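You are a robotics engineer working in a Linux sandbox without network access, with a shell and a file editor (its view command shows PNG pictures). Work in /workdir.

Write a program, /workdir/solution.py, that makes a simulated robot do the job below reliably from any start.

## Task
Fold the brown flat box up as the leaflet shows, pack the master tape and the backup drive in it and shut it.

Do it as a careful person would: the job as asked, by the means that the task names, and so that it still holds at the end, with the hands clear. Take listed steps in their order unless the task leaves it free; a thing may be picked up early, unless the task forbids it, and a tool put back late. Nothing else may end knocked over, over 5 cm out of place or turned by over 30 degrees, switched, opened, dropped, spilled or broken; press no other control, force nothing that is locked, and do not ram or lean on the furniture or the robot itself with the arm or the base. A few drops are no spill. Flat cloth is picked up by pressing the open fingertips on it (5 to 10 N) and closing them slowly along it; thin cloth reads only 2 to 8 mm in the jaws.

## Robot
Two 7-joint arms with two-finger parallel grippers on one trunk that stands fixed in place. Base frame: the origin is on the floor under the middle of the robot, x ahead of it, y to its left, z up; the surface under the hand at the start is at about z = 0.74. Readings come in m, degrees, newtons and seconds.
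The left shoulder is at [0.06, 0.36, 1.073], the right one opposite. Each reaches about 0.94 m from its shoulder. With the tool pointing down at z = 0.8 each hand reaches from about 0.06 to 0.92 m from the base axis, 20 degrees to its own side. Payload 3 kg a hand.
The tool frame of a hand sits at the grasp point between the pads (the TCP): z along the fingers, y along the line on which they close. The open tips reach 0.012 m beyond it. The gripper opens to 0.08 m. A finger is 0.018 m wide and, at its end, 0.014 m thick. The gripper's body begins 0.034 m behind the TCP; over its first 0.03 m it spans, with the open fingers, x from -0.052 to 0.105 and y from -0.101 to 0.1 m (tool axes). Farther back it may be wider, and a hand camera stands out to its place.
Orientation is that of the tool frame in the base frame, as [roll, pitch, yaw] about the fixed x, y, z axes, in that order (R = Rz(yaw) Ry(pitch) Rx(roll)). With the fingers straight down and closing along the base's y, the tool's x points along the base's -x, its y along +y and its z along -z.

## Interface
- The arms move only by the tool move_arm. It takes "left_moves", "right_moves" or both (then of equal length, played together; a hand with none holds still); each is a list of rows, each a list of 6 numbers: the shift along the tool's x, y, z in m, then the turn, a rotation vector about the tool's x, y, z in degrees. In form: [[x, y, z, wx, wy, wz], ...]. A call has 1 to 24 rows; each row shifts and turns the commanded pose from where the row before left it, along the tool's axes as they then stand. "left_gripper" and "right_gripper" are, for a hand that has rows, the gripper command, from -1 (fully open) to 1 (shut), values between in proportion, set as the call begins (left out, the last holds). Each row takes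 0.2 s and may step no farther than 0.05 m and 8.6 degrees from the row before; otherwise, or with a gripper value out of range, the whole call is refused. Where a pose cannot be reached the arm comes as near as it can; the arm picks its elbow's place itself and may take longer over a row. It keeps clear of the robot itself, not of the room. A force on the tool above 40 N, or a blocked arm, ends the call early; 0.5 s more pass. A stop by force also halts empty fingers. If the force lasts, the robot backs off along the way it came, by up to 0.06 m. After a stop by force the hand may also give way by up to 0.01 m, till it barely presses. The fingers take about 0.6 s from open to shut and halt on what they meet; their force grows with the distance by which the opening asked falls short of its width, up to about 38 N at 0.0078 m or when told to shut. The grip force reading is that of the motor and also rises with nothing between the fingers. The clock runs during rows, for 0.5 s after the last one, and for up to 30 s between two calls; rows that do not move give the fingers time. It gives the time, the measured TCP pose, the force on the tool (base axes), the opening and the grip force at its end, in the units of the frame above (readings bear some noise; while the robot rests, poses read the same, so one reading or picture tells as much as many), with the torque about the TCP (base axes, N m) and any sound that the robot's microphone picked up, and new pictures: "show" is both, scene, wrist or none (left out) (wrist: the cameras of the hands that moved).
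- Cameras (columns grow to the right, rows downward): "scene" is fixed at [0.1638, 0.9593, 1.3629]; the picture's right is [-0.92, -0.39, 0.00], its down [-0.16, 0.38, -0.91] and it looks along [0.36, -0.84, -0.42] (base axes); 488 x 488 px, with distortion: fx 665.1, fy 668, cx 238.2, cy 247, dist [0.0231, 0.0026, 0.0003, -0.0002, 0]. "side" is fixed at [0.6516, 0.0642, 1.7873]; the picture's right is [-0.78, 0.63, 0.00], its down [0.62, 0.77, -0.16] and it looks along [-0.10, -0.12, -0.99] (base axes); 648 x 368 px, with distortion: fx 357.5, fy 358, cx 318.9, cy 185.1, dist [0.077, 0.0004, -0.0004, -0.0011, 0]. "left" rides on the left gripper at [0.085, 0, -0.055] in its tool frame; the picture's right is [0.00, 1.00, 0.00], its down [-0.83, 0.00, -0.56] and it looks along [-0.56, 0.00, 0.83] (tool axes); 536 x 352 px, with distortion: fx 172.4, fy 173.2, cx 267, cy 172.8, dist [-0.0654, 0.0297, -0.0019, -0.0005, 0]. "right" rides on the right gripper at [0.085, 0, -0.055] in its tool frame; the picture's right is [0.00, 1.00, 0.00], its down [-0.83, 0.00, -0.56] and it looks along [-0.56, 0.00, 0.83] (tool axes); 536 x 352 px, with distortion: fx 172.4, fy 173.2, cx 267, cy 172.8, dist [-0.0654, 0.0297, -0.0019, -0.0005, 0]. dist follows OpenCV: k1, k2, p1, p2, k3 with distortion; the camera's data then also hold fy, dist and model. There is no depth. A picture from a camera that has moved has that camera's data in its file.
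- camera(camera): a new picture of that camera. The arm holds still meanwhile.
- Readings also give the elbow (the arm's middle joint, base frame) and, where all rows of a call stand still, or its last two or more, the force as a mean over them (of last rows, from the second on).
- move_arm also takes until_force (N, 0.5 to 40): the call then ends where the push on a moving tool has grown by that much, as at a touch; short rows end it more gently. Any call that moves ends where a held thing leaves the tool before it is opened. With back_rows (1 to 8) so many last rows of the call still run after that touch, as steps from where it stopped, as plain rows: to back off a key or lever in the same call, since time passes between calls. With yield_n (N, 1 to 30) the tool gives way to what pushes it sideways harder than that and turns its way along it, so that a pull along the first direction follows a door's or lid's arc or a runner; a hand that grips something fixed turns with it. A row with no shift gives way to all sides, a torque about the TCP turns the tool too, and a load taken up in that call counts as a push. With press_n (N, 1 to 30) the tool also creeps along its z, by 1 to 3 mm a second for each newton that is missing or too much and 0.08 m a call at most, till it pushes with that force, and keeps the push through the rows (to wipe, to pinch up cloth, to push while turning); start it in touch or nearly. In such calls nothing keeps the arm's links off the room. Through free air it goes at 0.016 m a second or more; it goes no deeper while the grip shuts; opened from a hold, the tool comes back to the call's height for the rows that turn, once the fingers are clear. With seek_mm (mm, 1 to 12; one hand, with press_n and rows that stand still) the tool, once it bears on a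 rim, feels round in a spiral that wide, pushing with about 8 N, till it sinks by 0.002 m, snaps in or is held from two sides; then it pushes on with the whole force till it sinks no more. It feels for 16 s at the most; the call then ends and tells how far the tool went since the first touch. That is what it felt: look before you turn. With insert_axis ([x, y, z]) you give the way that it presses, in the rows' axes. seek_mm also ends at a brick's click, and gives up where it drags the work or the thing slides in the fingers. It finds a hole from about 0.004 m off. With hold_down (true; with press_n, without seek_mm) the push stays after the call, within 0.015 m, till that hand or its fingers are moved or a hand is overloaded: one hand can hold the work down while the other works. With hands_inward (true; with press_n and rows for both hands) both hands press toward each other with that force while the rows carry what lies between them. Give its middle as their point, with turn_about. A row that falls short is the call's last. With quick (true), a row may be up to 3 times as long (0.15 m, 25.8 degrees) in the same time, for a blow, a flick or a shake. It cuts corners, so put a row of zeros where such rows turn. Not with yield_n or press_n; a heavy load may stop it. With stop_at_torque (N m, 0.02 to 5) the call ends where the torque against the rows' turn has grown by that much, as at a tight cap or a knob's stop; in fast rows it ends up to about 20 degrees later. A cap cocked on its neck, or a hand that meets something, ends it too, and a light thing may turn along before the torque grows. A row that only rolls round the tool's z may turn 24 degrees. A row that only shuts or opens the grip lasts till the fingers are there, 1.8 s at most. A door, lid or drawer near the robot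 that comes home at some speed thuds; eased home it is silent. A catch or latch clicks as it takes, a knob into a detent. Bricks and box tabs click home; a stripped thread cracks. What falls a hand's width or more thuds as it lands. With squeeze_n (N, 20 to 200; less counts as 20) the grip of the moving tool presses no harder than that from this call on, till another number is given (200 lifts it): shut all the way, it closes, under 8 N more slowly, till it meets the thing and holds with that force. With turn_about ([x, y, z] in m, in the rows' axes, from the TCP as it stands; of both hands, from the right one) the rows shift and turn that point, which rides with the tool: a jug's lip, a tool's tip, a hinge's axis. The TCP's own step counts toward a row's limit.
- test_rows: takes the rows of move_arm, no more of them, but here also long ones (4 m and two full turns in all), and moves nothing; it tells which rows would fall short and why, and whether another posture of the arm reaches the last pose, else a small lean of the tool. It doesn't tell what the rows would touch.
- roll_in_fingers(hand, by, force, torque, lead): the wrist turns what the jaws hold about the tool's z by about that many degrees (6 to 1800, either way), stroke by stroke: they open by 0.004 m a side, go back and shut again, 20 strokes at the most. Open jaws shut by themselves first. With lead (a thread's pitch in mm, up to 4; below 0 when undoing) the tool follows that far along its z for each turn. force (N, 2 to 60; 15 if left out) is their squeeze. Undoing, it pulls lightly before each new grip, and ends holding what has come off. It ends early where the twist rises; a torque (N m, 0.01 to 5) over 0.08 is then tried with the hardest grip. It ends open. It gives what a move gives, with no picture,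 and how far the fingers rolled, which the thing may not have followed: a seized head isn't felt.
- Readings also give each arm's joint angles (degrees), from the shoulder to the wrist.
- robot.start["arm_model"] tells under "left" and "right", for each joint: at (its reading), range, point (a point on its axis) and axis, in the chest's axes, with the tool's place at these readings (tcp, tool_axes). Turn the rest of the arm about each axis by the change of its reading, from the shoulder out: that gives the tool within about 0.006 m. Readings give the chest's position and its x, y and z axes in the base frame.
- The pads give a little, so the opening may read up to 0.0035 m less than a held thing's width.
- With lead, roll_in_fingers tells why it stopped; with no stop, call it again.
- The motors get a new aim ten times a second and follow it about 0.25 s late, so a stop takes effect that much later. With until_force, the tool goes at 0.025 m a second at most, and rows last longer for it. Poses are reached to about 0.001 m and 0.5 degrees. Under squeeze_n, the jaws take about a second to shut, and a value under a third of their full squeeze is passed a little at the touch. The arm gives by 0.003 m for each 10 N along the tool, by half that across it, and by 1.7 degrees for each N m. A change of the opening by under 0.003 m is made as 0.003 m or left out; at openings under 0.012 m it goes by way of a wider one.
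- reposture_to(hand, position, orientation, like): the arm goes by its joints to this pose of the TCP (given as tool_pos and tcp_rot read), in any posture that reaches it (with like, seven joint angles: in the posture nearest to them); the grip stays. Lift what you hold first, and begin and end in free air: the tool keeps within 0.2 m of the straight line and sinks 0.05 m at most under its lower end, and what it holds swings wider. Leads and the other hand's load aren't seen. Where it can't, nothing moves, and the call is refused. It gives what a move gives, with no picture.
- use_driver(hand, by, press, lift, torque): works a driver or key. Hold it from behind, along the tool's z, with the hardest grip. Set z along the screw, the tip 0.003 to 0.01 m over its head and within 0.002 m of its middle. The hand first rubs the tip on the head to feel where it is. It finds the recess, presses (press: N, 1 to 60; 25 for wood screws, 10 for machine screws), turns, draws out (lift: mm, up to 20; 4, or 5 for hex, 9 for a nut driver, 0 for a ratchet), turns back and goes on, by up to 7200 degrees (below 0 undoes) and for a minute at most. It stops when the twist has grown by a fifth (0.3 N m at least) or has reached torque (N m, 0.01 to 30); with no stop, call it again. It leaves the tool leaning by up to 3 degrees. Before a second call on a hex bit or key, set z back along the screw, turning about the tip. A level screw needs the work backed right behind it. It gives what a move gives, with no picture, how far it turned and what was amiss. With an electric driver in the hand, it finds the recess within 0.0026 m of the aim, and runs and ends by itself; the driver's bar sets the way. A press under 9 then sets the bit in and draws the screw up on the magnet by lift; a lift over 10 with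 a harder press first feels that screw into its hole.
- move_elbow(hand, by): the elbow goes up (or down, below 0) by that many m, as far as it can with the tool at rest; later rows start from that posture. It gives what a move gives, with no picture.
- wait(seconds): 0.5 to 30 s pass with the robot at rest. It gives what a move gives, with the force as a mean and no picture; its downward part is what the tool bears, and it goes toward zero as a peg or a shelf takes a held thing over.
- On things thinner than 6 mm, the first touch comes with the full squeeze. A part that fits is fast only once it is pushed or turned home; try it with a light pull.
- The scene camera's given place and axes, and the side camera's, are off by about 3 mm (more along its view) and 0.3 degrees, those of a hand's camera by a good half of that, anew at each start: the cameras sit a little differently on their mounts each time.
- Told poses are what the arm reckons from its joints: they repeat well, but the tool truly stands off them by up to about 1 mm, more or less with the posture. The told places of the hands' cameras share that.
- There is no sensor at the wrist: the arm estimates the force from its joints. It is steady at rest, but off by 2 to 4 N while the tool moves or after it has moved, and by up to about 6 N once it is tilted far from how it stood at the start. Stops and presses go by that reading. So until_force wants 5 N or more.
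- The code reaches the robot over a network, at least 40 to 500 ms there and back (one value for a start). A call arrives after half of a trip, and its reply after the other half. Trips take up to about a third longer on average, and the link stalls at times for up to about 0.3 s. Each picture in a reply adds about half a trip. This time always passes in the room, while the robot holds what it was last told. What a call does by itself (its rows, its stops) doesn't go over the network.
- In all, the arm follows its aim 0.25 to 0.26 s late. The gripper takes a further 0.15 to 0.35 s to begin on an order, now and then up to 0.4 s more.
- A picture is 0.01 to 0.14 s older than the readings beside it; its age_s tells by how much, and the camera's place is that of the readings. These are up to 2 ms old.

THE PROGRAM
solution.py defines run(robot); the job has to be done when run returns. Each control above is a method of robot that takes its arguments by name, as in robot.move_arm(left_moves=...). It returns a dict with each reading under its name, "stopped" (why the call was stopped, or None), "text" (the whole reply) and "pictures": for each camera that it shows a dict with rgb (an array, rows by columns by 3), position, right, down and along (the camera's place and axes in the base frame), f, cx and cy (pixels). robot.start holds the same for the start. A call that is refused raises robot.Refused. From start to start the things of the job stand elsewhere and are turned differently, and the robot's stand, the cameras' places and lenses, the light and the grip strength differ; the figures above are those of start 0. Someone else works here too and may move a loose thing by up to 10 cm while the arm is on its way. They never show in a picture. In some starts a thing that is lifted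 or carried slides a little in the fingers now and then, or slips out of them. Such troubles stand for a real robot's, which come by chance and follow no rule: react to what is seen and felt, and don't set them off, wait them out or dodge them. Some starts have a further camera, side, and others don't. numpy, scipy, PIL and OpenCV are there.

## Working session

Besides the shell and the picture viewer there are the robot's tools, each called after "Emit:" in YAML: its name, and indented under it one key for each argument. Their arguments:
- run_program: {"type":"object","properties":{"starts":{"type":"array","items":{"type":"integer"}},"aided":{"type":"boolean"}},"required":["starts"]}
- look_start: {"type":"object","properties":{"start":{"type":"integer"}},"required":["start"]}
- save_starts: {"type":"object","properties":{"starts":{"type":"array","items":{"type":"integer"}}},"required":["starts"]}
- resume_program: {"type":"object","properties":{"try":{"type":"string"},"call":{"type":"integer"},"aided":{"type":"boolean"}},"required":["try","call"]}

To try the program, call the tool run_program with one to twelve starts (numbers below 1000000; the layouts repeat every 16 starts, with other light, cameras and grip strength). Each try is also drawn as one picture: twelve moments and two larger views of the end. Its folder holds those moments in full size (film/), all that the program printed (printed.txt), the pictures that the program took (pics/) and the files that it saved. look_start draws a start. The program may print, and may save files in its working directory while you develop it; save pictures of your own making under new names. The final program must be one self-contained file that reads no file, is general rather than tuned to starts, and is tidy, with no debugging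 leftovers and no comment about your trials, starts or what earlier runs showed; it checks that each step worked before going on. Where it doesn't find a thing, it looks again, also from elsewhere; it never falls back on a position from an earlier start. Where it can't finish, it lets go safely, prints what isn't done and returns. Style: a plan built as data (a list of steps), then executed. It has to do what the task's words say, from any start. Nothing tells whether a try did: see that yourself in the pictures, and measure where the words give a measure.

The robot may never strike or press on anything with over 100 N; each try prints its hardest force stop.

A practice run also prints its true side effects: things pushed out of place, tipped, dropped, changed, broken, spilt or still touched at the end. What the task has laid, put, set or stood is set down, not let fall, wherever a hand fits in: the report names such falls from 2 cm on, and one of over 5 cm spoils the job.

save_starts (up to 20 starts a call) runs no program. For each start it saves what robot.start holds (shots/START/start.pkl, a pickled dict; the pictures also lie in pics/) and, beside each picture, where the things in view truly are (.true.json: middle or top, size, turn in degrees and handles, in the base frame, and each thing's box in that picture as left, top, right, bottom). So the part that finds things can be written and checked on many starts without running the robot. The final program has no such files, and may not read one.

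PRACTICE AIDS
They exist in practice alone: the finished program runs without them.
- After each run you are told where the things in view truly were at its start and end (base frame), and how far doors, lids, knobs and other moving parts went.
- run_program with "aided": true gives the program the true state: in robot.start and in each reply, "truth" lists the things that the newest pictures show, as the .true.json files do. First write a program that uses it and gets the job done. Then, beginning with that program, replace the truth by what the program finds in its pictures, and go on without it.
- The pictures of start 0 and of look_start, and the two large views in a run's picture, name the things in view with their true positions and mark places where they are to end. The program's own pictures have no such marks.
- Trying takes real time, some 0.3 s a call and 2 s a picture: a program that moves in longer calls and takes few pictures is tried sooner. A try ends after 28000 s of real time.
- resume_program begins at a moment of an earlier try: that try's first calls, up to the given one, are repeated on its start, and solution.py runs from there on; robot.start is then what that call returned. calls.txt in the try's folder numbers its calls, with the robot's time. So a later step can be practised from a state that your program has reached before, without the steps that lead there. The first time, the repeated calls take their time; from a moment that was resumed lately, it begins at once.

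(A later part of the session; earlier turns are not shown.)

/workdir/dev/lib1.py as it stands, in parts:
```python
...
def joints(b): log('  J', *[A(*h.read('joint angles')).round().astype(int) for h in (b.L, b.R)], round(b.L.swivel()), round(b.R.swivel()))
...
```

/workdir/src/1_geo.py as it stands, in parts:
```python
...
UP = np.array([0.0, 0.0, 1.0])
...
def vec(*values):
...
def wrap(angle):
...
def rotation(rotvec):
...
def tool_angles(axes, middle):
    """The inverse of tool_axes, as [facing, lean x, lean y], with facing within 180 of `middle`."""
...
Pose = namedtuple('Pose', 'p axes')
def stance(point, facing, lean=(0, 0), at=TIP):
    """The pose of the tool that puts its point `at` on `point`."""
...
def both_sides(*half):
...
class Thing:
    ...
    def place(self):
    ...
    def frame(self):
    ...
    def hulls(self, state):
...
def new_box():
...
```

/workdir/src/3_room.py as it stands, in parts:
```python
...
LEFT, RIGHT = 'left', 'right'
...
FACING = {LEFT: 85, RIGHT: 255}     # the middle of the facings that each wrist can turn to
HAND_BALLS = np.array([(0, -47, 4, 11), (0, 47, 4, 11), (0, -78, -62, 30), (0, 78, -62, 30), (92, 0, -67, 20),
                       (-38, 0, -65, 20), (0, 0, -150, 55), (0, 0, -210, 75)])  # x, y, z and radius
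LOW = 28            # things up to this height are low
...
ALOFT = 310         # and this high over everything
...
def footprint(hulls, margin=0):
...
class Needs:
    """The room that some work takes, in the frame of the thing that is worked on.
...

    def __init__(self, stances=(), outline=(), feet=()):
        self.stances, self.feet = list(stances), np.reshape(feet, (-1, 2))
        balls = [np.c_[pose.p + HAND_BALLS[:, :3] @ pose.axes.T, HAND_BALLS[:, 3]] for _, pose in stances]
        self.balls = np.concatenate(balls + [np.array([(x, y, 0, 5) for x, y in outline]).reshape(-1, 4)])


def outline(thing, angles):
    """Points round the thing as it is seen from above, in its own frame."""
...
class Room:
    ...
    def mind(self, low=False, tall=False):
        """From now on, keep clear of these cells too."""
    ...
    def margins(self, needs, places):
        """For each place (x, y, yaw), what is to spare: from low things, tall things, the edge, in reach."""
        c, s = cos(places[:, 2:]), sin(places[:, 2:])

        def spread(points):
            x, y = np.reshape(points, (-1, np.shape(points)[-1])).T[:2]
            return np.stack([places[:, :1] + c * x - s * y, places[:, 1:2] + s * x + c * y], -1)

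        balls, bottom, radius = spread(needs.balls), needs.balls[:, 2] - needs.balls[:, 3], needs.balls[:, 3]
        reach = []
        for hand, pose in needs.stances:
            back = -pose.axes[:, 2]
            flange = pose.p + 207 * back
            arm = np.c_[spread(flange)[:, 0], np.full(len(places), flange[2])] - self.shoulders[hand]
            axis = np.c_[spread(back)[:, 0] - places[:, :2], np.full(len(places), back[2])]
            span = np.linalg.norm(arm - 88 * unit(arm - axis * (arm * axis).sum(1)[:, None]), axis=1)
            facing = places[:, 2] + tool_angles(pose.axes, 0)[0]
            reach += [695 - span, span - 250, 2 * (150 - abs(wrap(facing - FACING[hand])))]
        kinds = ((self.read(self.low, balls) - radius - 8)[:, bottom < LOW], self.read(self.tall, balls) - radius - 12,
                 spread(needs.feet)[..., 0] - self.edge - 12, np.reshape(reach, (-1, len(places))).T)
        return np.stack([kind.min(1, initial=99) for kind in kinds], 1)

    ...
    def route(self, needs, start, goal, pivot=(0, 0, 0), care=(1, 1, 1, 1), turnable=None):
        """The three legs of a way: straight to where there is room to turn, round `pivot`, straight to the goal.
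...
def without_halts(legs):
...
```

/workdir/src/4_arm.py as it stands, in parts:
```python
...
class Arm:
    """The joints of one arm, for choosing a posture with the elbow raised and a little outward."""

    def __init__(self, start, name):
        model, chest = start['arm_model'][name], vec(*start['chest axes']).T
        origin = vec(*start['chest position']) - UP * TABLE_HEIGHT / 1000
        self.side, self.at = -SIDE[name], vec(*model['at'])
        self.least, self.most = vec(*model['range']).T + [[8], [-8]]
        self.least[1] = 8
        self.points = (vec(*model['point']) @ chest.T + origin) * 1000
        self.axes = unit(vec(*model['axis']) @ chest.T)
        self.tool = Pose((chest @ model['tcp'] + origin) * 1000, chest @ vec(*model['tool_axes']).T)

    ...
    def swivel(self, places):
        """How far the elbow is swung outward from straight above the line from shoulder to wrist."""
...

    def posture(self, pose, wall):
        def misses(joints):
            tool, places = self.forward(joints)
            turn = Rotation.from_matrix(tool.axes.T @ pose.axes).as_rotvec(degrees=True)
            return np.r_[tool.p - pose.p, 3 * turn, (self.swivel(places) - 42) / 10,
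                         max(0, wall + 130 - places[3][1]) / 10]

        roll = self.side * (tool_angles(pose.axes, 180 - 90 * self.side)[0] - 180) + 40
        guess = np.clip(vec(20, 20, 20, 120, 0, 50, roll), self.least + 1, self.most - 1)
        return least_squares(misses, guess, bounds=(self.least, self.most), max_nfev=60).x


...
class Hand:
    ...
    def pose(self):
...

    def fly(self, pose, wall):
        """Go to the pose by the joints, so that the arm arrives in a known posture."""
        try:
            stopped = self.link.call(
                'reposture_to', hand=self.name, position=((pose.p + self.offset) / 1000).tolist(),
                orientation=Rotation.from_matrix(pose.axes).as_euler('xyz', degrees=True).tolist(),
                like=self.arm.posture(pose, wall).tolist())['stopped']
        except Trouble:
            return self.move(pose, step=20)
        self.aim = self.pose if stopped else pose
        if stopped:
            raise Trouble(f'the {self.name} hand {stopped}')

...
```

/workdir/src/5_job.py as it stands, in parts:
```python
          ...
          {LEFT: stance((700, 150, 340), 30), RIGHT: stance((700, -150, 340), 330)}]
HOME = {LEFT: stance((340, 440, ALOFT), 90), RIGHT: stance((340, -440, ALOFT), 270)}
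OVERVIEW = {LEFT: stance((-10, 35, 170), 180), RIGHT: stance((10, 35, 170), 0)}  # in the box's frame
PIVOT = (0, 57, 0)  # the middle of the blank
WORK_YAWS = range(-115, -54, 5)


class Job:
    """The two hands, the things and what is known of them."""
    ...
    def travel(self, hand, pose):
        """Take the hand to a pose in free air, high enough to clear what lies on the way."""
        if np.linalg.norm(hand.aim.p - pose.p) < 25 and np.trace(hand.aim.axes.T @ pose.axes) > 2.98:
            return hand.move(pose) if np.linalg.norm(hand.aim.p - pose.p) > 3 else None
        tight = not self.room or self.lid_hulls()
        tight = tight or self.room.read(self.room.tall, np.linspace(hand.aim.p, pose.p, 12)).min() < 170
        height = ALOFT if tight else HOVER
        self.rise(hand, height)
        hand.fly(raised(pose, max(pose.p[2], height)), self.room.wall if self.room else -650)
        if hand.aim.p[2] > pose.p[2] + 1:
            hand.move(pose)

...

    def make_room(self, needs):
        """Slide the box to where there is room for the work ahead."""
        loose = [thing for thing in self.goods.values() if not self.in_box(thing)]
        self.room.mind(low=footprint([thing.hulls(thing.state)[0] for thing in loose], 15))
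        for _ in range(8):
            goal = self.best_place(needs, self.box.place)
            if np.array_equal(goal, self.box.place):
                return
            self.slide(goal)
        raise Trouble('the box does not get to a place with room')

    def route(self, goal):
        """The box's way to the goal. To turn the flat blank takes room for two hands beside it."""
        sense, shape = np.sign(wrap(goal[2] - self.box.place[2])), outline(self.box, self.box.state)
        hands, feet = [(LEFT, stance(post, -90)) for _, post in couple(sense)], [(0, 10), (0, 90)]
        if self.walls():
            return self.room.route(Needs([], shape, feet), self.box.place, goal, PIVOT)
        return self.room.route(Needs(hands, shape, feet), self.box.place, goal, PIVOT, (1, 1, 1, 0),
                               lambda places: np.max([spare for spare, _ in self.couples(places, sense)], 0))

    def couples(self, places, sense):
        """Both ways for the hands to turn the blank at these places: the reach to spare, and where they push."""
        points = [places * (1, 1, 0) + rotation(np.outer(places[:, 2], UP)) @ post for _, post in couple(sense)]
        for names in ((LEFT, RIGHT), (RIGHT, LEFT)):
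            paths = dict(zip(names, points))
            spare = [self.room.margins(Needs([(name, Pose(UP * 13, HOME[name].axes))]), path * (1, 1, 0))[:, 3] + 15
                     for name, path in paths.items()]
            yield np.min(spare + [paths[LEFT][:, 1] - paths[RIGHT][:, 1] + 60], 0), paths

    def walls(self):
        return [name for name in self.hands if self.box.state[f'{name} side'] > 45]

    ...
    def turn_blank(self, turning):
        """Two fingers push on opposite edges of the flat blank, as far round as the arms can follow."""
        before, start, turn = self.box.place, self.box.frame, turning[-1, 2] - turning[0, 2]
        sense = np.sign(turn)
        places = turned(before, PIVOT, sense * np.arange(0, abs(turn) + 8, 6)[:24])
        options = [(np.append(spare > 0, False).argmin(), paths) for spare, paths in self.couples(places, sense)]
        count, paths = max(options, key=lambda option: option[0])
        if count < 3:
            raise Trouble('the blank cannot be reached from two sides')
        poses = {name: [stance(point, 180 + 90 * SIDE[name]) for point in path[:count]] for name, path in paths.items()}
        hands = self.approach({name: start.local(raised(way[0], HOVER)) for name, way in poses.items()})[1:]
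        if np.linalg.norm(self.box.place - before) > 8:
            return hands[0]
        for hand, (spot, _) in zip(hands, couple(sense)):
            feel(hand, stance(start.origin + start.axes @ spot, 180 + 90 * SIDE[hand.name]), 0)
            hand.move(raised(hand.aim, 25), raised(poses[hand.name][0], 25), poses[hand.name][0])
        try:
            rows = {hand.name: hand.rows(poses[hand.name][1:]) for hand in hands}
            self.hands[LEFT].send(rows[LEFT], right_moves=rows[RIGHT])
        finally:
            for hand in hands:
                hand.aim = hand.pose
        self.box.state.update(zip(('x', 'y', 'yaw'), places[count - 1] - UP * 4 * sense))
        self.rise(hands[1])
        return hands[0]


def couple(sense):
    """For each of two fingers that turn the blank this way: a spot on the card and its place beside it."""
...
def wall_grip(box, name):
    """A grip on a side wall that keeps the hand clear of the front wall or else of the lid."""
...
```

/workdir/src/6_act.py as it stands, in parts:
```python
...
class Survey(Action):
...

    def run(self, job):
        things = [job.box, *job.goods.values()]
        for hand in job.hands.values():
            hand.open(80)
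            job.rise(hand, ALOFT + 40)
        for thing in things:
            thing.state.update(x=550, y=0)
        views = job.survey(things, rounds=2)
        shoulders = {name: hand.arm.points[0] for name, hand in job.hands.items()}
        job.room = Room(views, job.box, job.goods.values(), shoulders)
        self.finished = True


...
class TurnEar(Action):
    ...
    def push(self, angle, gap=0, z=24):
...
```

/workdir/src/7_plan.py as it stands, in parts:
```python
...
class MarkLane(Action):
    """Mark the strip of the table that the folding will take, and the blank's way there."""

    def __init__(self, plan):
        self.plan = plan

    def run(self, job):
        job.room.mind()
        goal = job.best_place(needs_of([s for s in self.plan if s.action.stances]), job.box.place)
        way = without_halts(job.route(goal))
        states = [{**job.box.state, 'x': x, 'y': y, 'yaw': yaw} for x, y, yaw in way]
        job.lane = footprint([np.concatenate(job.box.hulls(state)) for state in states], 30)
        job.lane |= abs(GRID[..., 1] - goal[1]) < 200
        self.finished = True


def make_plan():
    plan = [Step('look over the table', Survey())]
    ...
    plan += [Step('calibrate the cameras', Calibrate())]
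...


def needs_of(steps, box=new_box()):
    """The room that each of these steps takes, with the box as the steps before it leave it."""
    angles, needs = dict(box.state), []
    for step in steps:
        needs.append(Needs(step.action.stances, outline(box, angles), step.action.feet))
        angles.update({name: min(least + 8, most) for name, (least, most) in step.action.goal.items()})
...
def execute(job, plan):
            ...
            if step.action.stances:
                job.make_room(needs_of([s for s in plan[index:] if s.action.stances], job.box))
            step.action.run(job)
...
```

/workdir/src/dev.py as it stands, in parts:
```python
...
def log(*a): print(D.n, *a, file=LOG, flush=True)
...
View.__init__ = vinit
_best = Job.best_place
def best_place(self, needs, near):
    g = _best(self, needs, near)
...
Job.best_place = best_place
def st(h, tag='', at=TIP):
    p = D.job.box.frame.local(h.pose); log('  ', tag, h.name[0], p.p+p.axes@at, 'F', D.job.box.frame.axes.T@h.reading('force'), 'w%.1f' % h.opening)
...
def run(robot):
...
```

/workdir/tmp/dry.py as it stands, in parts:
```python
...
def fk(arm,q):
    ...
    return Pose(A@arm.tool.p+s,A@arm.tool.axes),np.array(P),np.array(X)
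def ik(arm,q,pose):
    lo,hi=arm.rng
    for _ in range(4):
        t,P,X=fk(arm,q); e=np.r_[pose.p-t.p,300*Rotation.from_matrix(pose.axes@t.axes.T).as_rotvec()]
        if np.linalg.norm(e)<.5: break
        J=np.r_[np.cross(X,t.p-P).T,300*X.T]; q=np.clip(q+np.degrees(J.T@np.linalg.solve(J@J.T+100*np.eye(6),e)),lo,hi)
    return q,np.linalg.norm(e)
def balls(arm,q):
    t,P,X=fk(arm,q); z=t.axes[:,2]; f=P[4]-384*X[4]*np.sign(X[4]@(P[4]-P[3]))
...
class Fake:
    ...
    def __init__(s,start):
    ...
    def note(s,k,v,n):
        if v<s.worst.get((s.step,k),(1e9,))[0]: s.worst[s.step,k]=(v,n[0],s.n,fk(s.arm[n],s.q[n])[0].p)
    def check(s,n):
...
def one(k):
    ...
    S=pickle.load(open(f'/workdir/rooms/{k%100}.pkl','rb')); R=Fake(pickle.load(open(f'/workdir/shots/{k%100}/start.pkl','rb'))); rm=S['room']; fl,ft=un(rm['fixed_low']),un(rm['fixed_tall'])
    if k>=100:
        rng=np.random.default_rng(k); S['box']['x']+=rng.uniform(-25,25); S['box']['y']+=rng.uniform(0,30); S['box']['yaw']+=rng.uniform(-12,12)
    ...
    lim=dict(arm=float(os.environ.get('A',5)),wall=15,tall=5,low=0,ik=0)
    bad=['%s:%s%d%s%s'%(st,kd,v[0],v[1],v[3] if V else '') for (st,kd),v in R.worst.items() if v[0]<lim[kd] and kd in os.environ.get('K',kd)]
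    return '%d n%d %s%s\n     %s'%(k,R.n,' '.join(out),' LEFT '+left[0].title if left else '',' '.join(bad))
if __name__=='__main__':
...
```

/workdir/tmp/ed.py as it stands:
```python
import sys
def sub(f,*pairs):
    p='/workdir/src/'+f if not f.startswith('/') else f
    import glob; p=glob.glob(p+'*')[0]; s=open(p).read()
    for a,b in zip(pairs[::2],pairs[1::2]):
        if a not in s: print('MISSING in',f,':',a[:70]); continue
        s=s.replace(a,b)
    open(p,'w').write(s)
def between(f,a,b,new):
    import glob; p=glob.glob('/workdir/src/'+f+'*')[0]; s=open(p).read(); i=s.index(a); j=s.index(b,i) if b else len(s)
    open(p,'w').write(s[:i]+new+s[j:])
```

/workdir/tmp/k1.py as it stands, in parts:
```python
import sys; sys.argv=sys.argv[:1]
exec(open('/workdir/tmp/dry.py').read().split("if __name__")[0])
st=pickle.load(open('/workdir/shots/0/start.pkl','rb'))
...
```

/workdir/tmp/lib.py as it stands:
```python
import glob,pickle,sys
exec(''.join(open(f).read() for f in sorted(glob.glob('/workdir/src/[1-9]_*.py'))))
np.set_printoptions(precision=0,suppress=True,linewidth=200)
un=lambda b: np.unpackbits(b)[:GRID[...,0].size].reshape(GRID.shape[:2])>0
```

```bash
cd /workdir/tmp; cat > e2.py <<'EOF'
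from ed import *
sub('4_',"        self.least[1] = 8\n","",
"def posture(self, pose, wall):","def posture(self, pose):",
"""            return np.r_[tool.p - pose.p, 3 * turn, (self.swivel(places) - 42) / 10,
                         max(0, wall + 130 - places[3][1]) / 10]
""","""            return np.r_[tool.p - pose.p, 3 * turn, (self.swivel(places) - 42) / 10,
                         max(0, self.side * places[3][1] - 400) / 5, joints[[0, 2]] / 60]
""","def fly(self, pose, wall):","def fly(self, pose):","posture(pose, wall).tolist()","posture(pose).tolist()",
"guess = np.clip(vec(20, 20, 20, 120, 0, 50, roll)","guess = np.clip(vec(10, 20, 10, 120, 0, 50, roll)",
"with the elbow raised and a little outward.","with the elbow raised and hardly beyond the shoulder.")
sub('5_',", self.room.wall if self.room else -650)",")","stance((340, 440, ALOFT), 90), RIGHT: stance((340, -440, ALOFT), 270)","stance((380, 420, ALOFT), 90), RIGHT: stance((380, -420, ALOFT), 270)",
"WORK_YAWS = range(-115, -54, 5)\n","WORK_PLACES = np.array(list(itertools.product(range(340, 701, 12), range(-200, 161, 12), range(-125, -54, 5))))\n")
between('5_','    def best_place(self','    def make_room','''    def itinerary(self, needs):
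        """A place for the box at each of the coming steps: room to work, near the middle, and few moves."""
        places, move = np.r_[[self.box.place], WORK_PLACES], 25
        awkward = ((places[:, 1] + 20) / 80) ** 2 + (wrap(places[:, 2] + 90) / 28) ** 2
        ahead = [np.zeros(len(places))]
        for need in needs[::-1]:
            risk = (np.maximum(10 - self.room.margins(need, places), 0) ** 2).sum(1) / 10
            ahead.insert(0, risk + awkward + np.minimum(ahead[0], ahead[0].min() + move))
        here, stops, flat = 0, [], not self.walls()
        for cost in ahead[:-1]:
            turn = abs(wrap(places[:, 2] - places[here, 2]))
            cost = cost + np.linalg.norm(places[:, :2] - places[here, :2], axis=1) / 30 + move * (flat & (turn > 4))
            here, flat = (cost + move * (np.arange(len(places)) != here)).argmin(), False
            stops.append(places[here])
        return stops

''')
sub('5_',"goal = self.best_place(needs, self.box.place)","goal = self.itinerary(needs)[0]")
between('5_','    def route(self, goal):','    def walls(self)','''    def route(self, goal):
        """The box's way to the goal. To turn the flat blank takes room for two hands beside it."""
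        sense, shape = np.sign(wrap(goal[2] - self.box.place[2])), outline(self.box, self.box.state)
        needs = Needs([(name, wall_grip(self.box, name)) for name in self.walls()[:1]], shape, [(0, 10), (0, 90)])
        if self.walls():
            return self.room.route(needs, self.box.place, goal, PIVOT)
        return self.room.route(needs, self.box.place, goal, PIVOT,
                               turnable=lambda places: np.max([spare for spare, _ in self.couples(places, sense)], 0))

    def couples(self, places, sense):
        """Both ways for the hands to turn the blank at these places: the room to spare, and where they push."""
        points = [places * (1, 1, 0) + rotation(np.outer(places[:, 2], UP)) @ post for _, post in couple(sense)]
        for names in ((LEFT, RIGHT), (RIGHT, LEFT)):
            paths = dict(zip(names, points))
            spare = [self.room.margins(Needs([(name, Pose(UP * 13, HOME[name].axes))], shut=True), path * (1, 1, 0))
                     for name, path in paths.items()]
            yield np.c_[(*spare, paths[LEFT][:, 1] - paths[RIGHT][:, 1] + 60)].min(1), paths

''')
sub('5_',"np.append(spare > 0, False)","np.append(spare > -8, False)")
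sub('3_',"def __init__(self, stances=(), outline=(), feet=()):","def __init__(self, stances=(), outline=(), feet=(), shut=False):",
"        balls = [np.c_[pose.p + HAND_BALLS[:, :3] @ pose.axes.T, HAND_BALLS[:, 3]] for _, pose in stances]\n",
"        hand = np.r_[[(0, side * (7 if shut else 47), 4, 11) for side in (-1, 1)], HAND_BALLS]\n        balls = [np.c_[pose.p + hand[:, :3] @ pose.axes.T, hand[:, 3]] for _, pose in stances]\n",
"""HAND_BALLS = np.array([(0, -47, 4, 11), (0, 47, 4, 11), (0, -78, -62, 30), (0, 78, -62, 30), (92, 0, -67, 20),
                       (-38, 0, -65, 20), (0, 0, -150, 55), (0, 0, -210, 75)])  # x, y, z and radius""",
"""HAND_BALLS = [(0, -78, -62, 30), (0, 78, -62, 30), (92, 0, -67, 20), (-38, 0, -65, 20),
              (0, 0, -150, 55), (0, 0, -210, 75)]  # the hand without its fingers: x, y, z and radius""",
"span - 250,","span - 235,")
between('7_','    def run(self, job):\n        job.room.mind()','def make_plan','''    def run(self, job):
        job.room.mind()
        stops = job.itinerary(needs_of(self.plan, job.box))
        blanks = [np.concatenate(job.box.hulls({**job.box.state, 'x': x, 'y': y, 'yaw': yaw}))
                  for x, y, yaw in without_halts(job.route(stops[0]))]
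        corners = np.c_[both_sides((195, -230), (195, 350)), np.zeros(4)]
        areas = [corners @ frame.axes.T + frame.origin for frame in itertools.starmap(Frame, stops)]
        job.lane = footprint(blanks, 50) | footprint(map(np.concatenate, zip(areas, areas[1:])))
        self.finished = True


''')
sub('7_',"def needs_of(steps, box=new_box()):","def needs_of(steps, box):","    for step in steps:\n        needs.append","    for step in (step for step in steps if step.action.stances):\n        needs.append",
"needs_of([s for s in plan[index:] if s.action.stances], job.box)","needs_of(plan[index:], job.box)","Mark the strip of the table","Mark the part of the table")
between('dev.py','_best = Job.best_place','def st(h','''_itin = Job.itinerary
def itinerary(self, needs):
    s = _itin(self, needs); near = self.box.place
    if not np.array_equal(s[0], near): log('  place', near, self.room.margins(needs[0], near[None])[0].round(), '->', *['%d:%d,%d,%d' % (i, *p) for i, p in enumerate(s) if i == 0 or (p != s[i-1]).any()], 'min', min(self.room.margins(n, p[None]).min() for n, p in zip(needs, s)).round())
    return s
Job.itinerary = itinerary
''')
between('/workdir/tmp/dry.py','def ik(arm','def balls','''def ik(arm,q,pose):
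    lo,hi=arm.rng; free=np.ones(7)
    for _ in range(10):
        t,P,X=fk(arm,q); e=np.r_[pose.p-t.p,300*Rotation.from_matrix(pose.axes@t.axes.T).as_rotvec()]
        if np.linalg.norm(e)<.5: break
        J=np.r_[np.cross(X,t.p-P).T,300*X.T]*free; q=q+np.degrees(J.T@np.linalg.solve(J@J.T+100*np.eye(6),e)); free*=(q>lo)&(q<hi); q=np.clip(q,lo,hi)
    return q,np.linalg.norm(e)
''')
sub('/workdir/tmp/dry.py',"fk(s.arm[n],s.q[n])[0].p)","np.r_[s.pose[n].p,tool_angles(s.pose[n].axes,FACING[n]),s.q[n]])")
EOF
python3 e2.py; cd ..; python3 tmp/k1.py | tail -7; time python3 tmp/dry.py 2>&1 | tail -30
```

```text
left [-156.  -91. -156.   14. -156.  -25. -201.] [156.  91. 156. 166. 156. 171. 111.]
0 n378 4>580,2,-83 16>508,-8,-60
     3:tall-62l slide:ik-59l 18:tall2r 19:ik-33r 19:arm-18l 21:tall-38l 22:ik-96r 22:tall-15r 22~:tall1r
1 n416 4>485,-3,-124 15>460,-8,-55 19>496,-20,-55
     2:ik-13l 2:tall-15l 3:ik-16l 3:tall-18l slide:ik-46r 9:tall-18r 10:ik-88l 13:ik-31r 13:arm-3r 13:tall1r 15:ik-162r 15:tall-15r 19:ik-34r 19:arm-25l 20:tall-11l 21:tall-3l 21:low-6l 22:ik-121r 22:tall-18r 22~:tall-7r
2 n327 9>496,-32,-55
     2:ik-444l 2:tall-14l 3:ik-1666l 3:tall-255l 3:low-134l 3~:tall-56l 4:ik-1129r 4:wall-355r 4:tall-287r 4:low-262r 4~:tall-174l 4~:low-73l 5:ik-1165l 5~:wall-362r 5~:tall-286r 5:tall-64l 6:ik-699l 6~:arm-61l 6~:tall-18l 6~:low-11l 6:tall4l 7:ik-1359l 7~:tall-110l 7~:low-110l 7:tall-142l 7:low-134l 8:ik-1410l 8~:arm-64l 8~:tall-8l 8:tall-95l 8:low-95l slide:ik-1621l slide~:arm1l slide:tall-14l 9:ik-1180l 9~:tall-174l 9~:low-73l 9:tall-142l 9:low-134l 10:ik-1233r 10~:tall-95r 10:wall-396r 10:tall-287r 10:low-262r 11:ik-1613l 11~:arm-10l 11~:wall-182r 11~:tall-183r 11~:low-80r 11:arm4r 11:tall-159r 11:low-100r 12:ik-1462l 12~:arm-46r 12~:wall-182r 12~:tall-183r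 12~:low-80r 12:arm-46r 12:wall-348r 12:tall-159r 12:low-100r 13:ik-1418r 13~:tall3l 13:wall-293r 13:tall-28r 13:low-28r 14:ik-1261l 14~:tall-8l 15:ik-1314l 15~:arm-1l 15:wall-43r 15:tall-18r 16:ik-1619l 16~:arm1l 16~:tall-11r 16:tall-174l 16:low-134l 17:ik-1636r 17~:tall-152l 17:wall3r 17:tall-142l 17:low-134l 18:ik-1744r 18~:wall-245r 18~:tall-16r 18:wall-457r 18:tall-160r 18:low-133r 19:ik-1386l 19~:arm-80r 19~:tall-146l 19:arm-91l 19:tall-142l 19:low-134l 20:ik-1019l 20:tall-126l 21:ik-1347l 21~:tall-82l 21:tall-18l 22:ik-1673l 22:arm-63l 22:tall-172l 22:low-134l 22~:tall-146l end~:arm-56l
3 n454 6>483,-127,-102 13>520,-56,-74 16>364,-44,-84 19>496,-56,-54
     2:ik-32l 2:tall-11l 3:ik-3l slide:ik-35r slide:tall-18r slide~:tall-10r 7~:tall-13r 9:ik-17r 9:tall-3r 10:ik-35l 10:tall-22r 11:ik-28l 12:ik-88r 13:tall-15r 15:ik-53r 15:arm-24l 15~:tall-54l 17~:tall-34l 18~:tall-26l 19:ik-40r 19:arm-27l 19:tall0l 20:tall-3l 21:tall1l 22:ik-143r 22:tall-4l
4 n349 9>520,-32,-75 16>400,-20,-80 19>496,-20,-55
     2:ik-1230l 2:tall-220l 2:low-154l 3:ik-1132l 3:tall-190l 3:low-154l 3~:tall-192l 4:ik-673l 4:tall-190l 4:low-154l 4~:tall-226l 4~:low-125l 5:ik-969l 5:tall-14l 6:ik-1427r 6~:wall-539r 6~:tall-282r 6~:low-258r 6:wall-314r 6:tall-282r 6:low-258r 7:ik-1137l 7~:arm-8r 7~:wall-449r 7~:tall-257r 7~:low-200l 7:arm-30l 7:tall-219l 8:ik-1443l 8~:wall-73r 8~:tall-226l 8~:low-125l 8:wall-73r 8:tall-190l 8:low-154l slide:ik-1276l slide~:wall-423r slide~:tall-151l slide~:low-42l slide:tall-180l slide:low-172l 9:ik-1068r 9~:wall-216r 9~:tall-11l 9:tall-154r 9:low-21r 10:ik-1566r 10~:wall-23r 10~:tall-152r 10~:low-161r 10:wall1r 10:tall-110r 10:low-8r 11:ik-1294r 11~:tall-174l 11~:low-174l 11:arm-53l 11:wall-3r 11:tall-190l 11:low-154l 12:ik-1340l 12~:tall-22l 12:tall-22l 13:ik-1395l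 13:tall-26r 13:low-26r 14:ik-1395l 15:ik-1699l 15~:tall-48l 15:wall-6r 15:tall-276l 15:low-26l 16:ik-1634l 16~:arm-68l 16~:wall-137r 16~:tall-58l 16:tall-26l 16:low-26l 17:ik-1339r 17~:tall-258l 17:arm-60l 17:tall-190l 17:low-154l 18:ik-1604l 18~:arm-72r 18~:tall-22r 18:wall-411r 18:tall-158r 18:low-34r 19:ik-1622l 19~:tall-182l 19~:low-182l 19:tall-190l 19:low-154l 20:ik-1313l 20~:tall-69l 20:tall-210l 20:low-154l 21:ik-1327l 21~:tall-182l 21~:low-182l 21:tall-190l 21:low-154l 22:ik-1429l 22:tall-190l 22:low-154l 22~:tall-182l 22~:low-182l end~:tall-2l
5 n333 4>562,39,-92 16>496,-20,-55
     2:ik-990l 2:tall-18l 3:ik-1248l 3:tall-18l 3~:tall-18l slide:ik-1184l slide:tall-24l slide:low-8l slide~:tall-22l 4:ik-1648r 4:wall-251r 4:tall-242r 4:low-242r 5:ik-1617l 5:tall-142l 5:low-106l 6:ik-921l 6~:tall-18l 6:tall-18l 7:ik-1396r 7~:wall-306r 7~:tall-216r 7~:low-157r 7:wall-49r 7:tall-178r 7:low-134r 8:ik-1423r 8~:wall-263r 8~:tall-206r 8~:low-127r 8:wall-51r 8:tall-178r 8:low-134r 9:ik-1639l 9~:wall-263r 9~:tall-206r 9~:low-127r 9:wall-61r 9:tall-178r 9:low-134r 10:ik-1798r 10~:wall-263r 10~:tall-206r 10~:low-127r 10:tall-178r 10:low-134r 11:ik-1635r 11~:wall-374r 11~:tall-198r 11~:low-151l 11:tall-181r 11:low-150r 12:ik-1735r 12~:tall-22l 12:arm-80l 12:tall-106l 12:low-104r 13:ik-1676l 13~:tall-182l 13~:low-80l 13:tall-179r 13:low-106l 14:ik-1676l 14~:wall-263r 14~:tall-206r 14~:low-127r 14:wall-182r 14:tall-178r 14:low-134r 15:ik-1786l 15~:wall-263r 15~:tall-206r 15~:low-127r 15:wall-333r 15:tall-178r 15:low-134r 16:ik-1781l 16~:wall-238r 16~:tall-216r 16~:low-157r 16:arm-58l 16:wall-13r 16:tall-178r 16:low-134r 17:ik-1577r 17~:wall-380r 17~:tall-216r 17~:low-157r 17:wall-169r 17:tall-178r 17:low-134r 18:ik-1398r 18~:wall-299r 18~:tall-190l 18~:low-134l 18:wall-26r 18:tall-178r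 18:low-134r 19:ik-1572l 19~:tall-73l 19:tall-142l 19:low-106l 20:ik-1251l 20:tall-142l 20:low-106l 21:ik-1289l 21~:tall-73l 21:tall-18l 22:ik-1785l 22:tall-22l 22:low-14l
6 n323 13>508,-44,-55
     2:ik-1425l 2:tall-18l 3:ik-1279l 3:tall-14l 4:ik-1696r 4:wall-455r 4:tall-157r 4:low-151r 5:ik-1006l 5~:wall-291r 5~:tall-223r 5~:low-120r 5:tall-18l 6:ik-1130r 6~:wall-107r 6~:tall-22l 6:wall-98r 6:tall-22l 7:ik-1609l 7~:wall-370r 7~:tall-223r 7~:low-120r 7:wall-177r 7:tall-157r 7:low-151r 8:ik-1181r 8~:wall-605r 8~:tall-384r 8~:low-16l 8:wall-75r 8:tall-86l 8:low-50l 9:ik-1647l 9~:wall-156r 9~:tall-151r 9~:low-160r 9:wall-351r 9:tall-157r 9:low-157r 10:ik-1362r 10~:wall-156r 10~:tall-159r 10~:low-149r 10:arm-85r 10:wall-287r 10:tall-163r 10:low-163r 11:ik-1590r 11~:wall-451r 11~:tall-189r 11:arm0r 11:wall-182r 11:tall-161r 11:low-154r 12:ik-1494l 12~:tall-138l 12:arm-83l 12:tall-86l 12:low-50l slide:ik-1647l slide:tall-74l slide:low-54l 13:ik-1424l 13:arm-8r 13:tall-14l 14:ik-1437r 14~:wall-189r 14~:tall-169r 14~:low-172r 14:tall-157r 14:low-151r 15:ik-1433r 15~:arm-62l 15~:tall-22l 15:tall-67r 15:low-32l 16:ik-1784l 16~:arm0l 16~:wall-217r 16~:tall-6r 16:arm0l 16:tall-122l 16:low-46l 17:ik-1348l 17~:wall-111r 17~:tall-138l 17:arm-15r 17:wall-109r 17:tall-86l 17:low-50l 18:ik-1313r 18~:wall-354r 18~:tall-219r 18~:low-219r 18:wall-128r 18:tall-135r 18:low-76r 19:ik-1655l 19:tall-14l 20:ik-1678l 20:tall-18l 21:ik-1913l 21:arm-52l 21:tall-86l 21:low-106l 22:ik-1898l 22:tall-86l 22:low-50l 22~:tall-10l
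7 n390 10>508,-44,-54
     3:tall-3l 7:ik-57l 13:tall-18r 15:ik-138r 15:arm-6l 19:ik-31r 19:arm-27l 21:tall0l 22:ik-137r 22:tall-18r 22~:tall1r
8 n359 4>425,-17,-88 9>544,-32,-85 16>436,-68,-70 20>508,-32,-60
     2:ik-1763l 2:tall-74l 2:low-61l 3:ik-1799l 3:tall-110l 3:low-110l 3~:tall-136l slide:ik-1462r slide:wall-212r slide:tall-154l slide:low-137r slide~:wall-93r slide~:tall-128l slide~:low-24l 4:ik-1470r 4~:tall-18r 5:ik-1664l 5:tall-110l 5:low-110l 6:ik-926r 6~:tall-90l 6:tall-6l 7:ik-1099r 7~:arm-72r 7~:wall-142r 7~:tall-159r 7~:low-115r 7:tall-125r 7:low-137r 8:ik-1437l 8~:tall-18r 8:tall-18r 8:low-14l 9:ik-1359r 9~:tall-35l 9:wall-300r 9:tall-239r 9:low-8r 10:ik-1619r 10:wall-223r 10:tall-14r 10:low-8r 11:ik-1302r 11~:tall-14r 11:tall-110l 11:low-110l 12:ik-1106l 12~:tall-35l 12:tall-14l 12:low-14l 13:ik-1296l 13~:tall-50l 13:tall-48l 13:low-51l 14:ik-1296l 14~:tall-50l 14:tall-48l 14:low-51l 15:ik-1641r 15~:arm0r 15~:tall-126l 15~:low-24l 15:tall-126l 15:low-126l 16:ik-1799l 16~:wall-142r 16~:tall-159r 16~:low-115r 16:wall-191r 16:tall-125r 16:low-137r 17:ik-1649r 17~:wall-149r 17~:tall-103l 17:tall-149r 17:low-146r 18:ik-1605r 18~:wall-35r 18~:tall-147r 18~:low-147r 18:arm-17r 18:tall-149r 18:low-146r 19:ik-1724l 19~:tall-3l 19~:low-26l 19:tall-162l 19:low-14l 20:ik-1226l 20:tall-110l 20:low-110l 21:ik-1226l 21~:tall-98l 21~:low-98l 22:ik-1628l 22:arm-16l 22:tall-74l 22:low-47l 22~:tall-10l 22~:low-49l
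9 n442 4>523,-80,153 4>440,-140,-84 9>520,-56,-85 16>364,-44,-85 19>496,-56,-55
     2:ik-10l 2:tall-18l 3:ik-20l 3:tall1l 3~:tall-90l 3~:low-92l slide:ik-35r slide:tall-18r slide~:tall-10r 8~:tall-2l 10~:tall-43l 11:ik-23l 13:ik-7r 13:tall-11r 15~:tall-50l 17~:tall-34l 18~:tall-26l 19:ik-37r 19:arm-27l 19:tall2l 20:tall-11l 21:tall-18l 22:ik-6r 22:tall1l
10 n353 4>491,108,-105 11>520,4,-75 16>448,-20,-60 22>496,-20,-55
     2:ik-1284l 2:arm-56l 2:tall-47l 2:low-26l 3:ik-1211l 3:tall-135l 3:low-54l slide:ik-1435l slide:arm2l slide:tall-118l slide:low-54l slide~:arm-20l slide~:tall-247l slide~:low-120l 4:ik-1049r 4~:wall-20r 4:wall-456r 4:tall-382r 4:low-48r 5:ik-1495l 5~:tall-18r 6:ik-727r 7:ik-1555l 7~:wall-171r 7~:tall-247l 7:tall-118l 7:low-54l 8:ik-1467r 8~:wall-127r 8~:tall-154r 8~:low-46r 8:wall-501r 8:tall-147r 8:low-32r 9:ik-1581r 9~:arm-62l 9~:wall-121r 9~:tall-154r 9~:low-46r 9:wall3r 9:tall-147r 9:low-32r 10:ik-1358l 10~:arm-38l 10~:wall-28r 10~:tall-14r 10:wall-340r 10:tall-74r 10:low-35r 11:ik-1518r 11~:wall-282r 11~:tall-126l 11~:low-106l 11:wall-126r 11:tall-118l 11:low-54l 12:ik-1413l 12~:arm-20l 12~:tall-50l 12:tall-26l 12:low-26l 13:ik-1398l 13~:arm-23l 13~:tall-8l 13:tall-14l 14:ik-1398l 14~:tall-58r 14:tall-14l 15:ik-1566l 15~:tall-214l 15~:low-120l 15:arm-63l 15:wall-103r 15:tall-142l 15:low-142l 16:ik-1457r 16~:arm-76l 16~:wall-284r 16~:tall-228r 16:wall-554r 16:tall-147r 16:low-34r 17:ik-1512r 17~:wall-177r 17~:tall-234l 17:wall-508r 17:tall-118l 17:low-54l 18:ik-1705r 18~:arm-84r 18~:wall-128r 18~:tall-18r 18:wall-346r 18:tall-109r 18:low-109r 19:ik-1354l 19~:tall-134l 19~:low-134l 19:tall-130l 19:low-54l 20:ik-1250l 20:tall-118l 20:low-54l 21:ik-1736l 21~:tall-134l 21~:low-134l 21:arm-30l 21:tall-135l 21:low-54l 22:ik-1678l 22~:arm-50l 22~:tall-89l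 22:tall-26l 22:low-26l
11 n331 4>472,4,-88 13>496,-20,-55
     2:ik-1428l 2:arm1l 2:tall-18l 3:ik-1413l 3:tall-14l slide:ik-1655l slide:tall-140l slide:low-102l slide~:tall-219l 4:ik-1377r 4:wall-84r 4:tall-6r 5:ik-1292l 5~:wall-267r 5:tall-140l 5:low-102l 6:ik-715r 6~:tall-148l 7:ik-1016r 7~:arm-61r 7:wall-236r 7:tall-235r 7:low-166r 8:ik-1200r 8~:wall-122r 8:arm-57r 8:wall-122r 9:ik-1449l 9~:wall-217r 9~:tall-159r 9~:low-92r 9:tall-156r 9:low-79r 10:ik-1556r 10~:wall-220r 10~:tall-165r 10~:low-92r 10:arm-83l 10:wall-371r 10:tall-154r 10:low-79r 11:ik-1403r 11~:wall-239r 11~:tall-219l 11:arm-68r 11:tall-140l 11:low-102l 12:ik-1278l 12~:tall-216l 12:arm-107l 12:tall-128l 12:low-112l 13:ik-1510l 13~:arm-20l 13~:wall-118r 13~:tall-167r 13~:low-151r 13:arm-86r 13:wall-517r 13:tall-160r 13:low-157r 14:ik-1510l 14:arm-69r 15:ik-1323l 15~:wall-118r 15~:tall-177l 15~:low-151r 15:wall-344r 15:tall-154r 15:low-102l 16:ik-1516l 16~:tall-22r 16:arm-37l 16:wall-353r 16:tall-314r 16:low-294r 17:ik-1468r 17~:arm-30r 17~:wall-86r 17~:tall-83l 17:arm-30r 17:tall-122l 17:low-122l 18:ik-1793r 18~:wall-560r 18~:tall-337r 18~:low-76l 18:wall-485r 18:tall-294r 18:low-111r 19:ik-1417l 19~:arm-49r 19~:tall-14l 19:tall-114l 19:low-114l 20:ik-1247l 20:tall-22l 21:ik-1358l 21~:tall-18l 21:tall-28l 22:ik-1645l 22:tall-236l 22:low-98l 22~:tall-71l 22~:low-54l
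12 n348 9>520,-56,-75 16>388,-20,-85 19>496,-20,-55
     2:ik-1259l 2:tall-26l 2:low-26l 3:ik-1522l 3:tall-235l 3:low-182l 3~:arm-12l 3~:tall-42l 4:ik-858l 4:tall-24l 4:low-24l 4~:tall-49l 5:ik-1251l 6:ik-1009l 7:ik-1333l 7~:arm-18l 7~:tall-46r 7:tall-26l 7:low-26l 8:ik-1367l 8~:tall-226l 8~:low-128l 8:tall-194l 8:low-189l slide:ik-1213l slide~:arm-12l slide~:tall-94l slide~:low-92l slide:tall-55l slide:low-62l 9:ik-1193l 9~:tall-226l 9~:low-128l 9:tall-194l 9:low-189l 10:ik-1689l 10~:arm-37r 10~:tall-226l 10~:low-128l 10:wall-328r 10:tall-194l 10:low-189l 11:ik-1606l 11~:tall-151l 11~:low-111l 11:tall-194l 11:low-189l 12:ik-1496l 12~:arm-12l 12~:tall-14l 12:tall-24l 12:low-24l 13:ik-1565l 13:arm-75r 13:tall-4l 14:ik-1565l 14:arm-3r 14:tall-4l 15:ik-1486l 15~:wall-220r 15:arm-96l 15:wall-366r 15:tall-243r 15:low-120l 16:ik-1912l 16~:arm-32l 16~:tall-265l 16~:low-93l 16:tall-95l 16:low-55l 17:ik-1601l 17~:arm-6r 17~:tall-265l 17~:low-93l 17:wall-353r 17:tall-174l 17:low-170l 18:ik-1486r 18~:wall-421r 18~:tall-241r 18~:low-128l 18:tall-194l 18:low-189l 19:ik-1696l 19~:tall-251l 19~:low-230l 19:tall-194l 19:low-190l 20:ik-1045l 20:tall-194l 20:low-189l 21:ik-1027l 21~:tall-251l 21~:low-230l 21:tall-95l 22:ik-1367l 22:arm-6l 22:tall-218l 22:low-193l 22~:tall-251l 22~:low-230l
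13 n350 9>556,-44,-90 16>352,-44,-90 19>532,-56,-55
     2:ik-1046l 2~:tall-3l 2:tall-163l 2:low-163l 3:ik-1511l 3:tall-163l 3:low-163l 3~:tall-150l 3~:low-142l 4:ik-907r 4:tall-163l 4:low-163l 4~:tall-162l 4~:low-75l 5:ik-1393l 6:ik-989r 6~:wall-312r 6~:tall-202r 6:wall-312r 6:tall-202r 7:ik-1781l 7~:tall-126l 7~:low-126l 7:wall10r 7:tall-163l 7:low-163l 8:ik-1502l 8~:tall-18l 8:tall-14l slide:ik-1560r slide~:arm-76l slide~:wall-143r slide~:tall-38r slide:tall-163l slide:low-163l 9:ik-1076r 9~:wall-274r 9~:tall-174r 9:tall-143r 9:low-111r 10:ik-1728l 10~:arm-75r 10~:tall-38r 10:arm-82r 10:tall-121l 10:low-102l 11:ik-1673r 11~:tall0l 11:arm-19l 11:tall-22l 12:ik-1678l 12~:arm-39l 12~:tall-22l 12:tall-72l 12:low-72l 13:ik-1353l 13:arm-7r 13:wall-64r 13:tall-55r 13:low-35r 14:ik-1353l 14~:arm-75r 14~:tall-38r 14:tall-148r 14:low-142r 15:ik-1549l 15~:wall-274r 15~:tall-174r 15~:low-75l 15:wall-281r 15:tall-163l 15:low-163l 16:ik-1321l 16~:tall0l 16:tall-163l 16:low-163l 17:ik-1214l 17~:arm-88l 17~:tall-22l 17:tall-14r 18:ik-1455r 18~:arm-99l 18~:wall-332r 18~:tall-162l 18~:low-75l 18:wall-301r 18:tall-174r 18:low-174r 19:ik-1383l 19:tall-72l 19:low-72l 20:ik-1328l 20:tall-93l 20:low-81l 21:ik-1553l 21:tall-72l 21:low-72l 22:ik-1783l 22:arm-12l 22:tall-163l 22:low-163lTraceback (most recent call last):
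  File "/workdir/tmp/e2.py", line 80, in <module>
    between('/workdir/tmp/dry.py','def ik(arm','def balls','''def ik(arm,q,pose):
    ~~~~~~~^^^^^^^^^^^^^^^^^^^^^^^^^^^^^^^^^^^^^^^^^^^^^^^^^^^^^^^^^^^^^^^^^^^^^^
        lo,hi=arm.rng; free=np.ones(7)
        ^^^^^^^^^^^^^^^^^^^^^^^^^^^^^^
    ...<4 lines>...
        return q,np.linalg.norm(e)
        ^^^^^^^^^^^^^^^^^^^^^^^^^^
    ''')
    ^^^^
  File "/workdir/tmp/ed.py", line 10, in between
    import glob; p=glob.glob('/workdir/src/'+f+'*')[0]; s=open(p).read(); i=s.index(a); j=s.index(b,i) if b else len(s)
                   ~~~~~~~~~~~~~~~~~~~~~~~~~~~~~~~~^^^
IndexError: list index out of range
Traceback (most recent call last):
  File "/workdir/tmp/k1.py", line 9, in <module>
    pose=stance(p,f if abs(f-FACING[n])<180 else f-np.sign(f-FACING[n])*20); q=a.posture(pose,-672); t,P,X=fk(a,q); e=np.linalg.norm(t.p-pose.p)+np.linalg.norm(t.axes-pose.axes)*100
                                                                               ~~~~~~~~~^^^^^^^^^^^
TypeError: Arm.posture() takes 2 positional arguments but 3 were given

real	2m27.383s
user	4m24.717s
sys	0m24.308s
```

```bash
cd /workdir/tmp; sed -i "s|p=glob.glob('/workdir/src/'+f+'\*')\[0\]|p=glob.glob(('' if f[0]=='/' else '/workdir/src/')+f+'*')[0]|" ed.py; cat > e3.py <<'EOF'
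from ed import *
between('/workdir/tmp/dry.py','def ik(arm','def balls','''def ik(arm,q,pose):
    lo,hi=arm.rng; free=np.ones(7)
    for _ in range(10):
        t,P,X=fk(arm,q); e=np.r_[pose.p-t.p,300*Rotation.from_matrix(pose.axes@t.axes.T).as_rotvec()]
        if np.linalg.norm(e)<.5: break
        J=np.r_[np.cross(X,t.p-P).T,300*X.T]*free; q=q+np.degrees(J.T@np.linalg.solve(J@J.T+100*np.eye(6),e)); free*=(q>lo)&(q<hi); q=np.clip(q,lo,hi)
    return q,np.linalg.norm(e)
''')
sub('/workdir/tmp/dry.py',"fk(s.arm[n],s.q[n])[0].p)","np.r_[s.pose[n].p,tool_angles(s.pose[n].axes,FACING[n]),s.q[n]])",
"    if k>=100:","    rm['shoulders']={n:a.points[0] for n,a in R.arm.items()}\n    for t in (S['box'],*S['goods'].values()): t['z']=0\n    if k>=100:",
"' '.join(bad))","' '.join(bad)[:900 if V else 200])","v[3] if V else ''","'%s\\n    '%v[3].round().astype(int).tolist() if V else ''")
EOF
python3 e3.py; cd ..; python3 tmp/dry.py -v 7 3 2>&1 | tail -30 | cut -c1-200
```

```text
7 n390 10>508,-44,-54
     3:tall-3l[811, 294, 18, 60, 0, 0, -20, 72, 41, 65, -47, 59, -96]
     13:tall-18r[356, -150, 127, 215, -12, -9, 27, -6, 14, 171, 18, 0, -12]
     15:ik-313r[480, -119, 65, 305, -37, -26, 164, -10, -138, 174, -14, -33, -84]
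     15:arm-24l[418, -42, 110, 125, -9, 12, -15, 35, 56, 133, -67, 25, 40]
     15:tall-18r[480, -119, 65, 305, -37, -26, 164, -10, -138, 174, -14, -33, -84]
     19:arm-19l[495, 45, 107, 35, -41, -29, 14, 28, 35, 127, -84, 65, -35]
     21:tall0l[811, 294, 16, 60, 0, 0, -19, 71, 39, 65, -44, 58, -97]
     22:ik-612r[418, -107, 51, 215, -31, -22, -164, 99, 131, 174, 164, -33, -209]
     22:wall-26r[418, -107, 42, 215, -31, -22, 39, -99, -53, 174, 164, -33, -209]
     22:tall-18r[406, -115, 202, 215, -31, -22, 83, -10, -40, 170, 26, -23, -22]
    
3 n454 6>483,-127,-102 13>520,-56,-74 16>364,-44,-84 19>496,-56,-54
     2:tall-11l[330, 510, 91, 180, 0, 0, 23, -8, -61, 171, -28, 14, -10]
     3:ik-2l[350, 280, 91, 210, 0, 0, 9, -6, 8, 174, 4, 12, 43]
     slide:ik-12r[328, -134, 130, 185, -30, -3, 35, -10, 0, 166, -93, 15, 119]
     slide:tall-15r[328, -134, 98, 185, -30, -3, -62, 61, 85, 168, -120, 70, 113]
     slide~:tall-14r[400, -51, 310, 275, 0, 0, -22, 43, 74, 155, -56, 75, 47]
     7~:tall-13r[380, -420, 322, 270, 0, 0, -31, -20, 31, 151, -13, 59, -75]
     9:tall1r[366, -212, 109, 167, -7, 1, 12, -5, 13, 170, -15, 11, 52]
     10:tall-22r[528, -270, 36, 347, 10, -2, -42, 38, 47, 131, -42, 39, -130]
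     13:tall-15r[341, -104, 127, 195, -14, -4, 14, -4, 22, 165, -41, 6, 62]
     15:ik-27r[411, -132, 142, 285, 0, 0, 52, 21, -24, 124, -164, -33, 92]
     15:arm-38l[536, -5, 110, 105, -2, 6, -21, 49, 60, 116, -56, 45, -4]
     15~:tall-54l[380, 420, 322, 90, 0, 0, -25, -9, 37, 144, -22, 65, -58]
   
```

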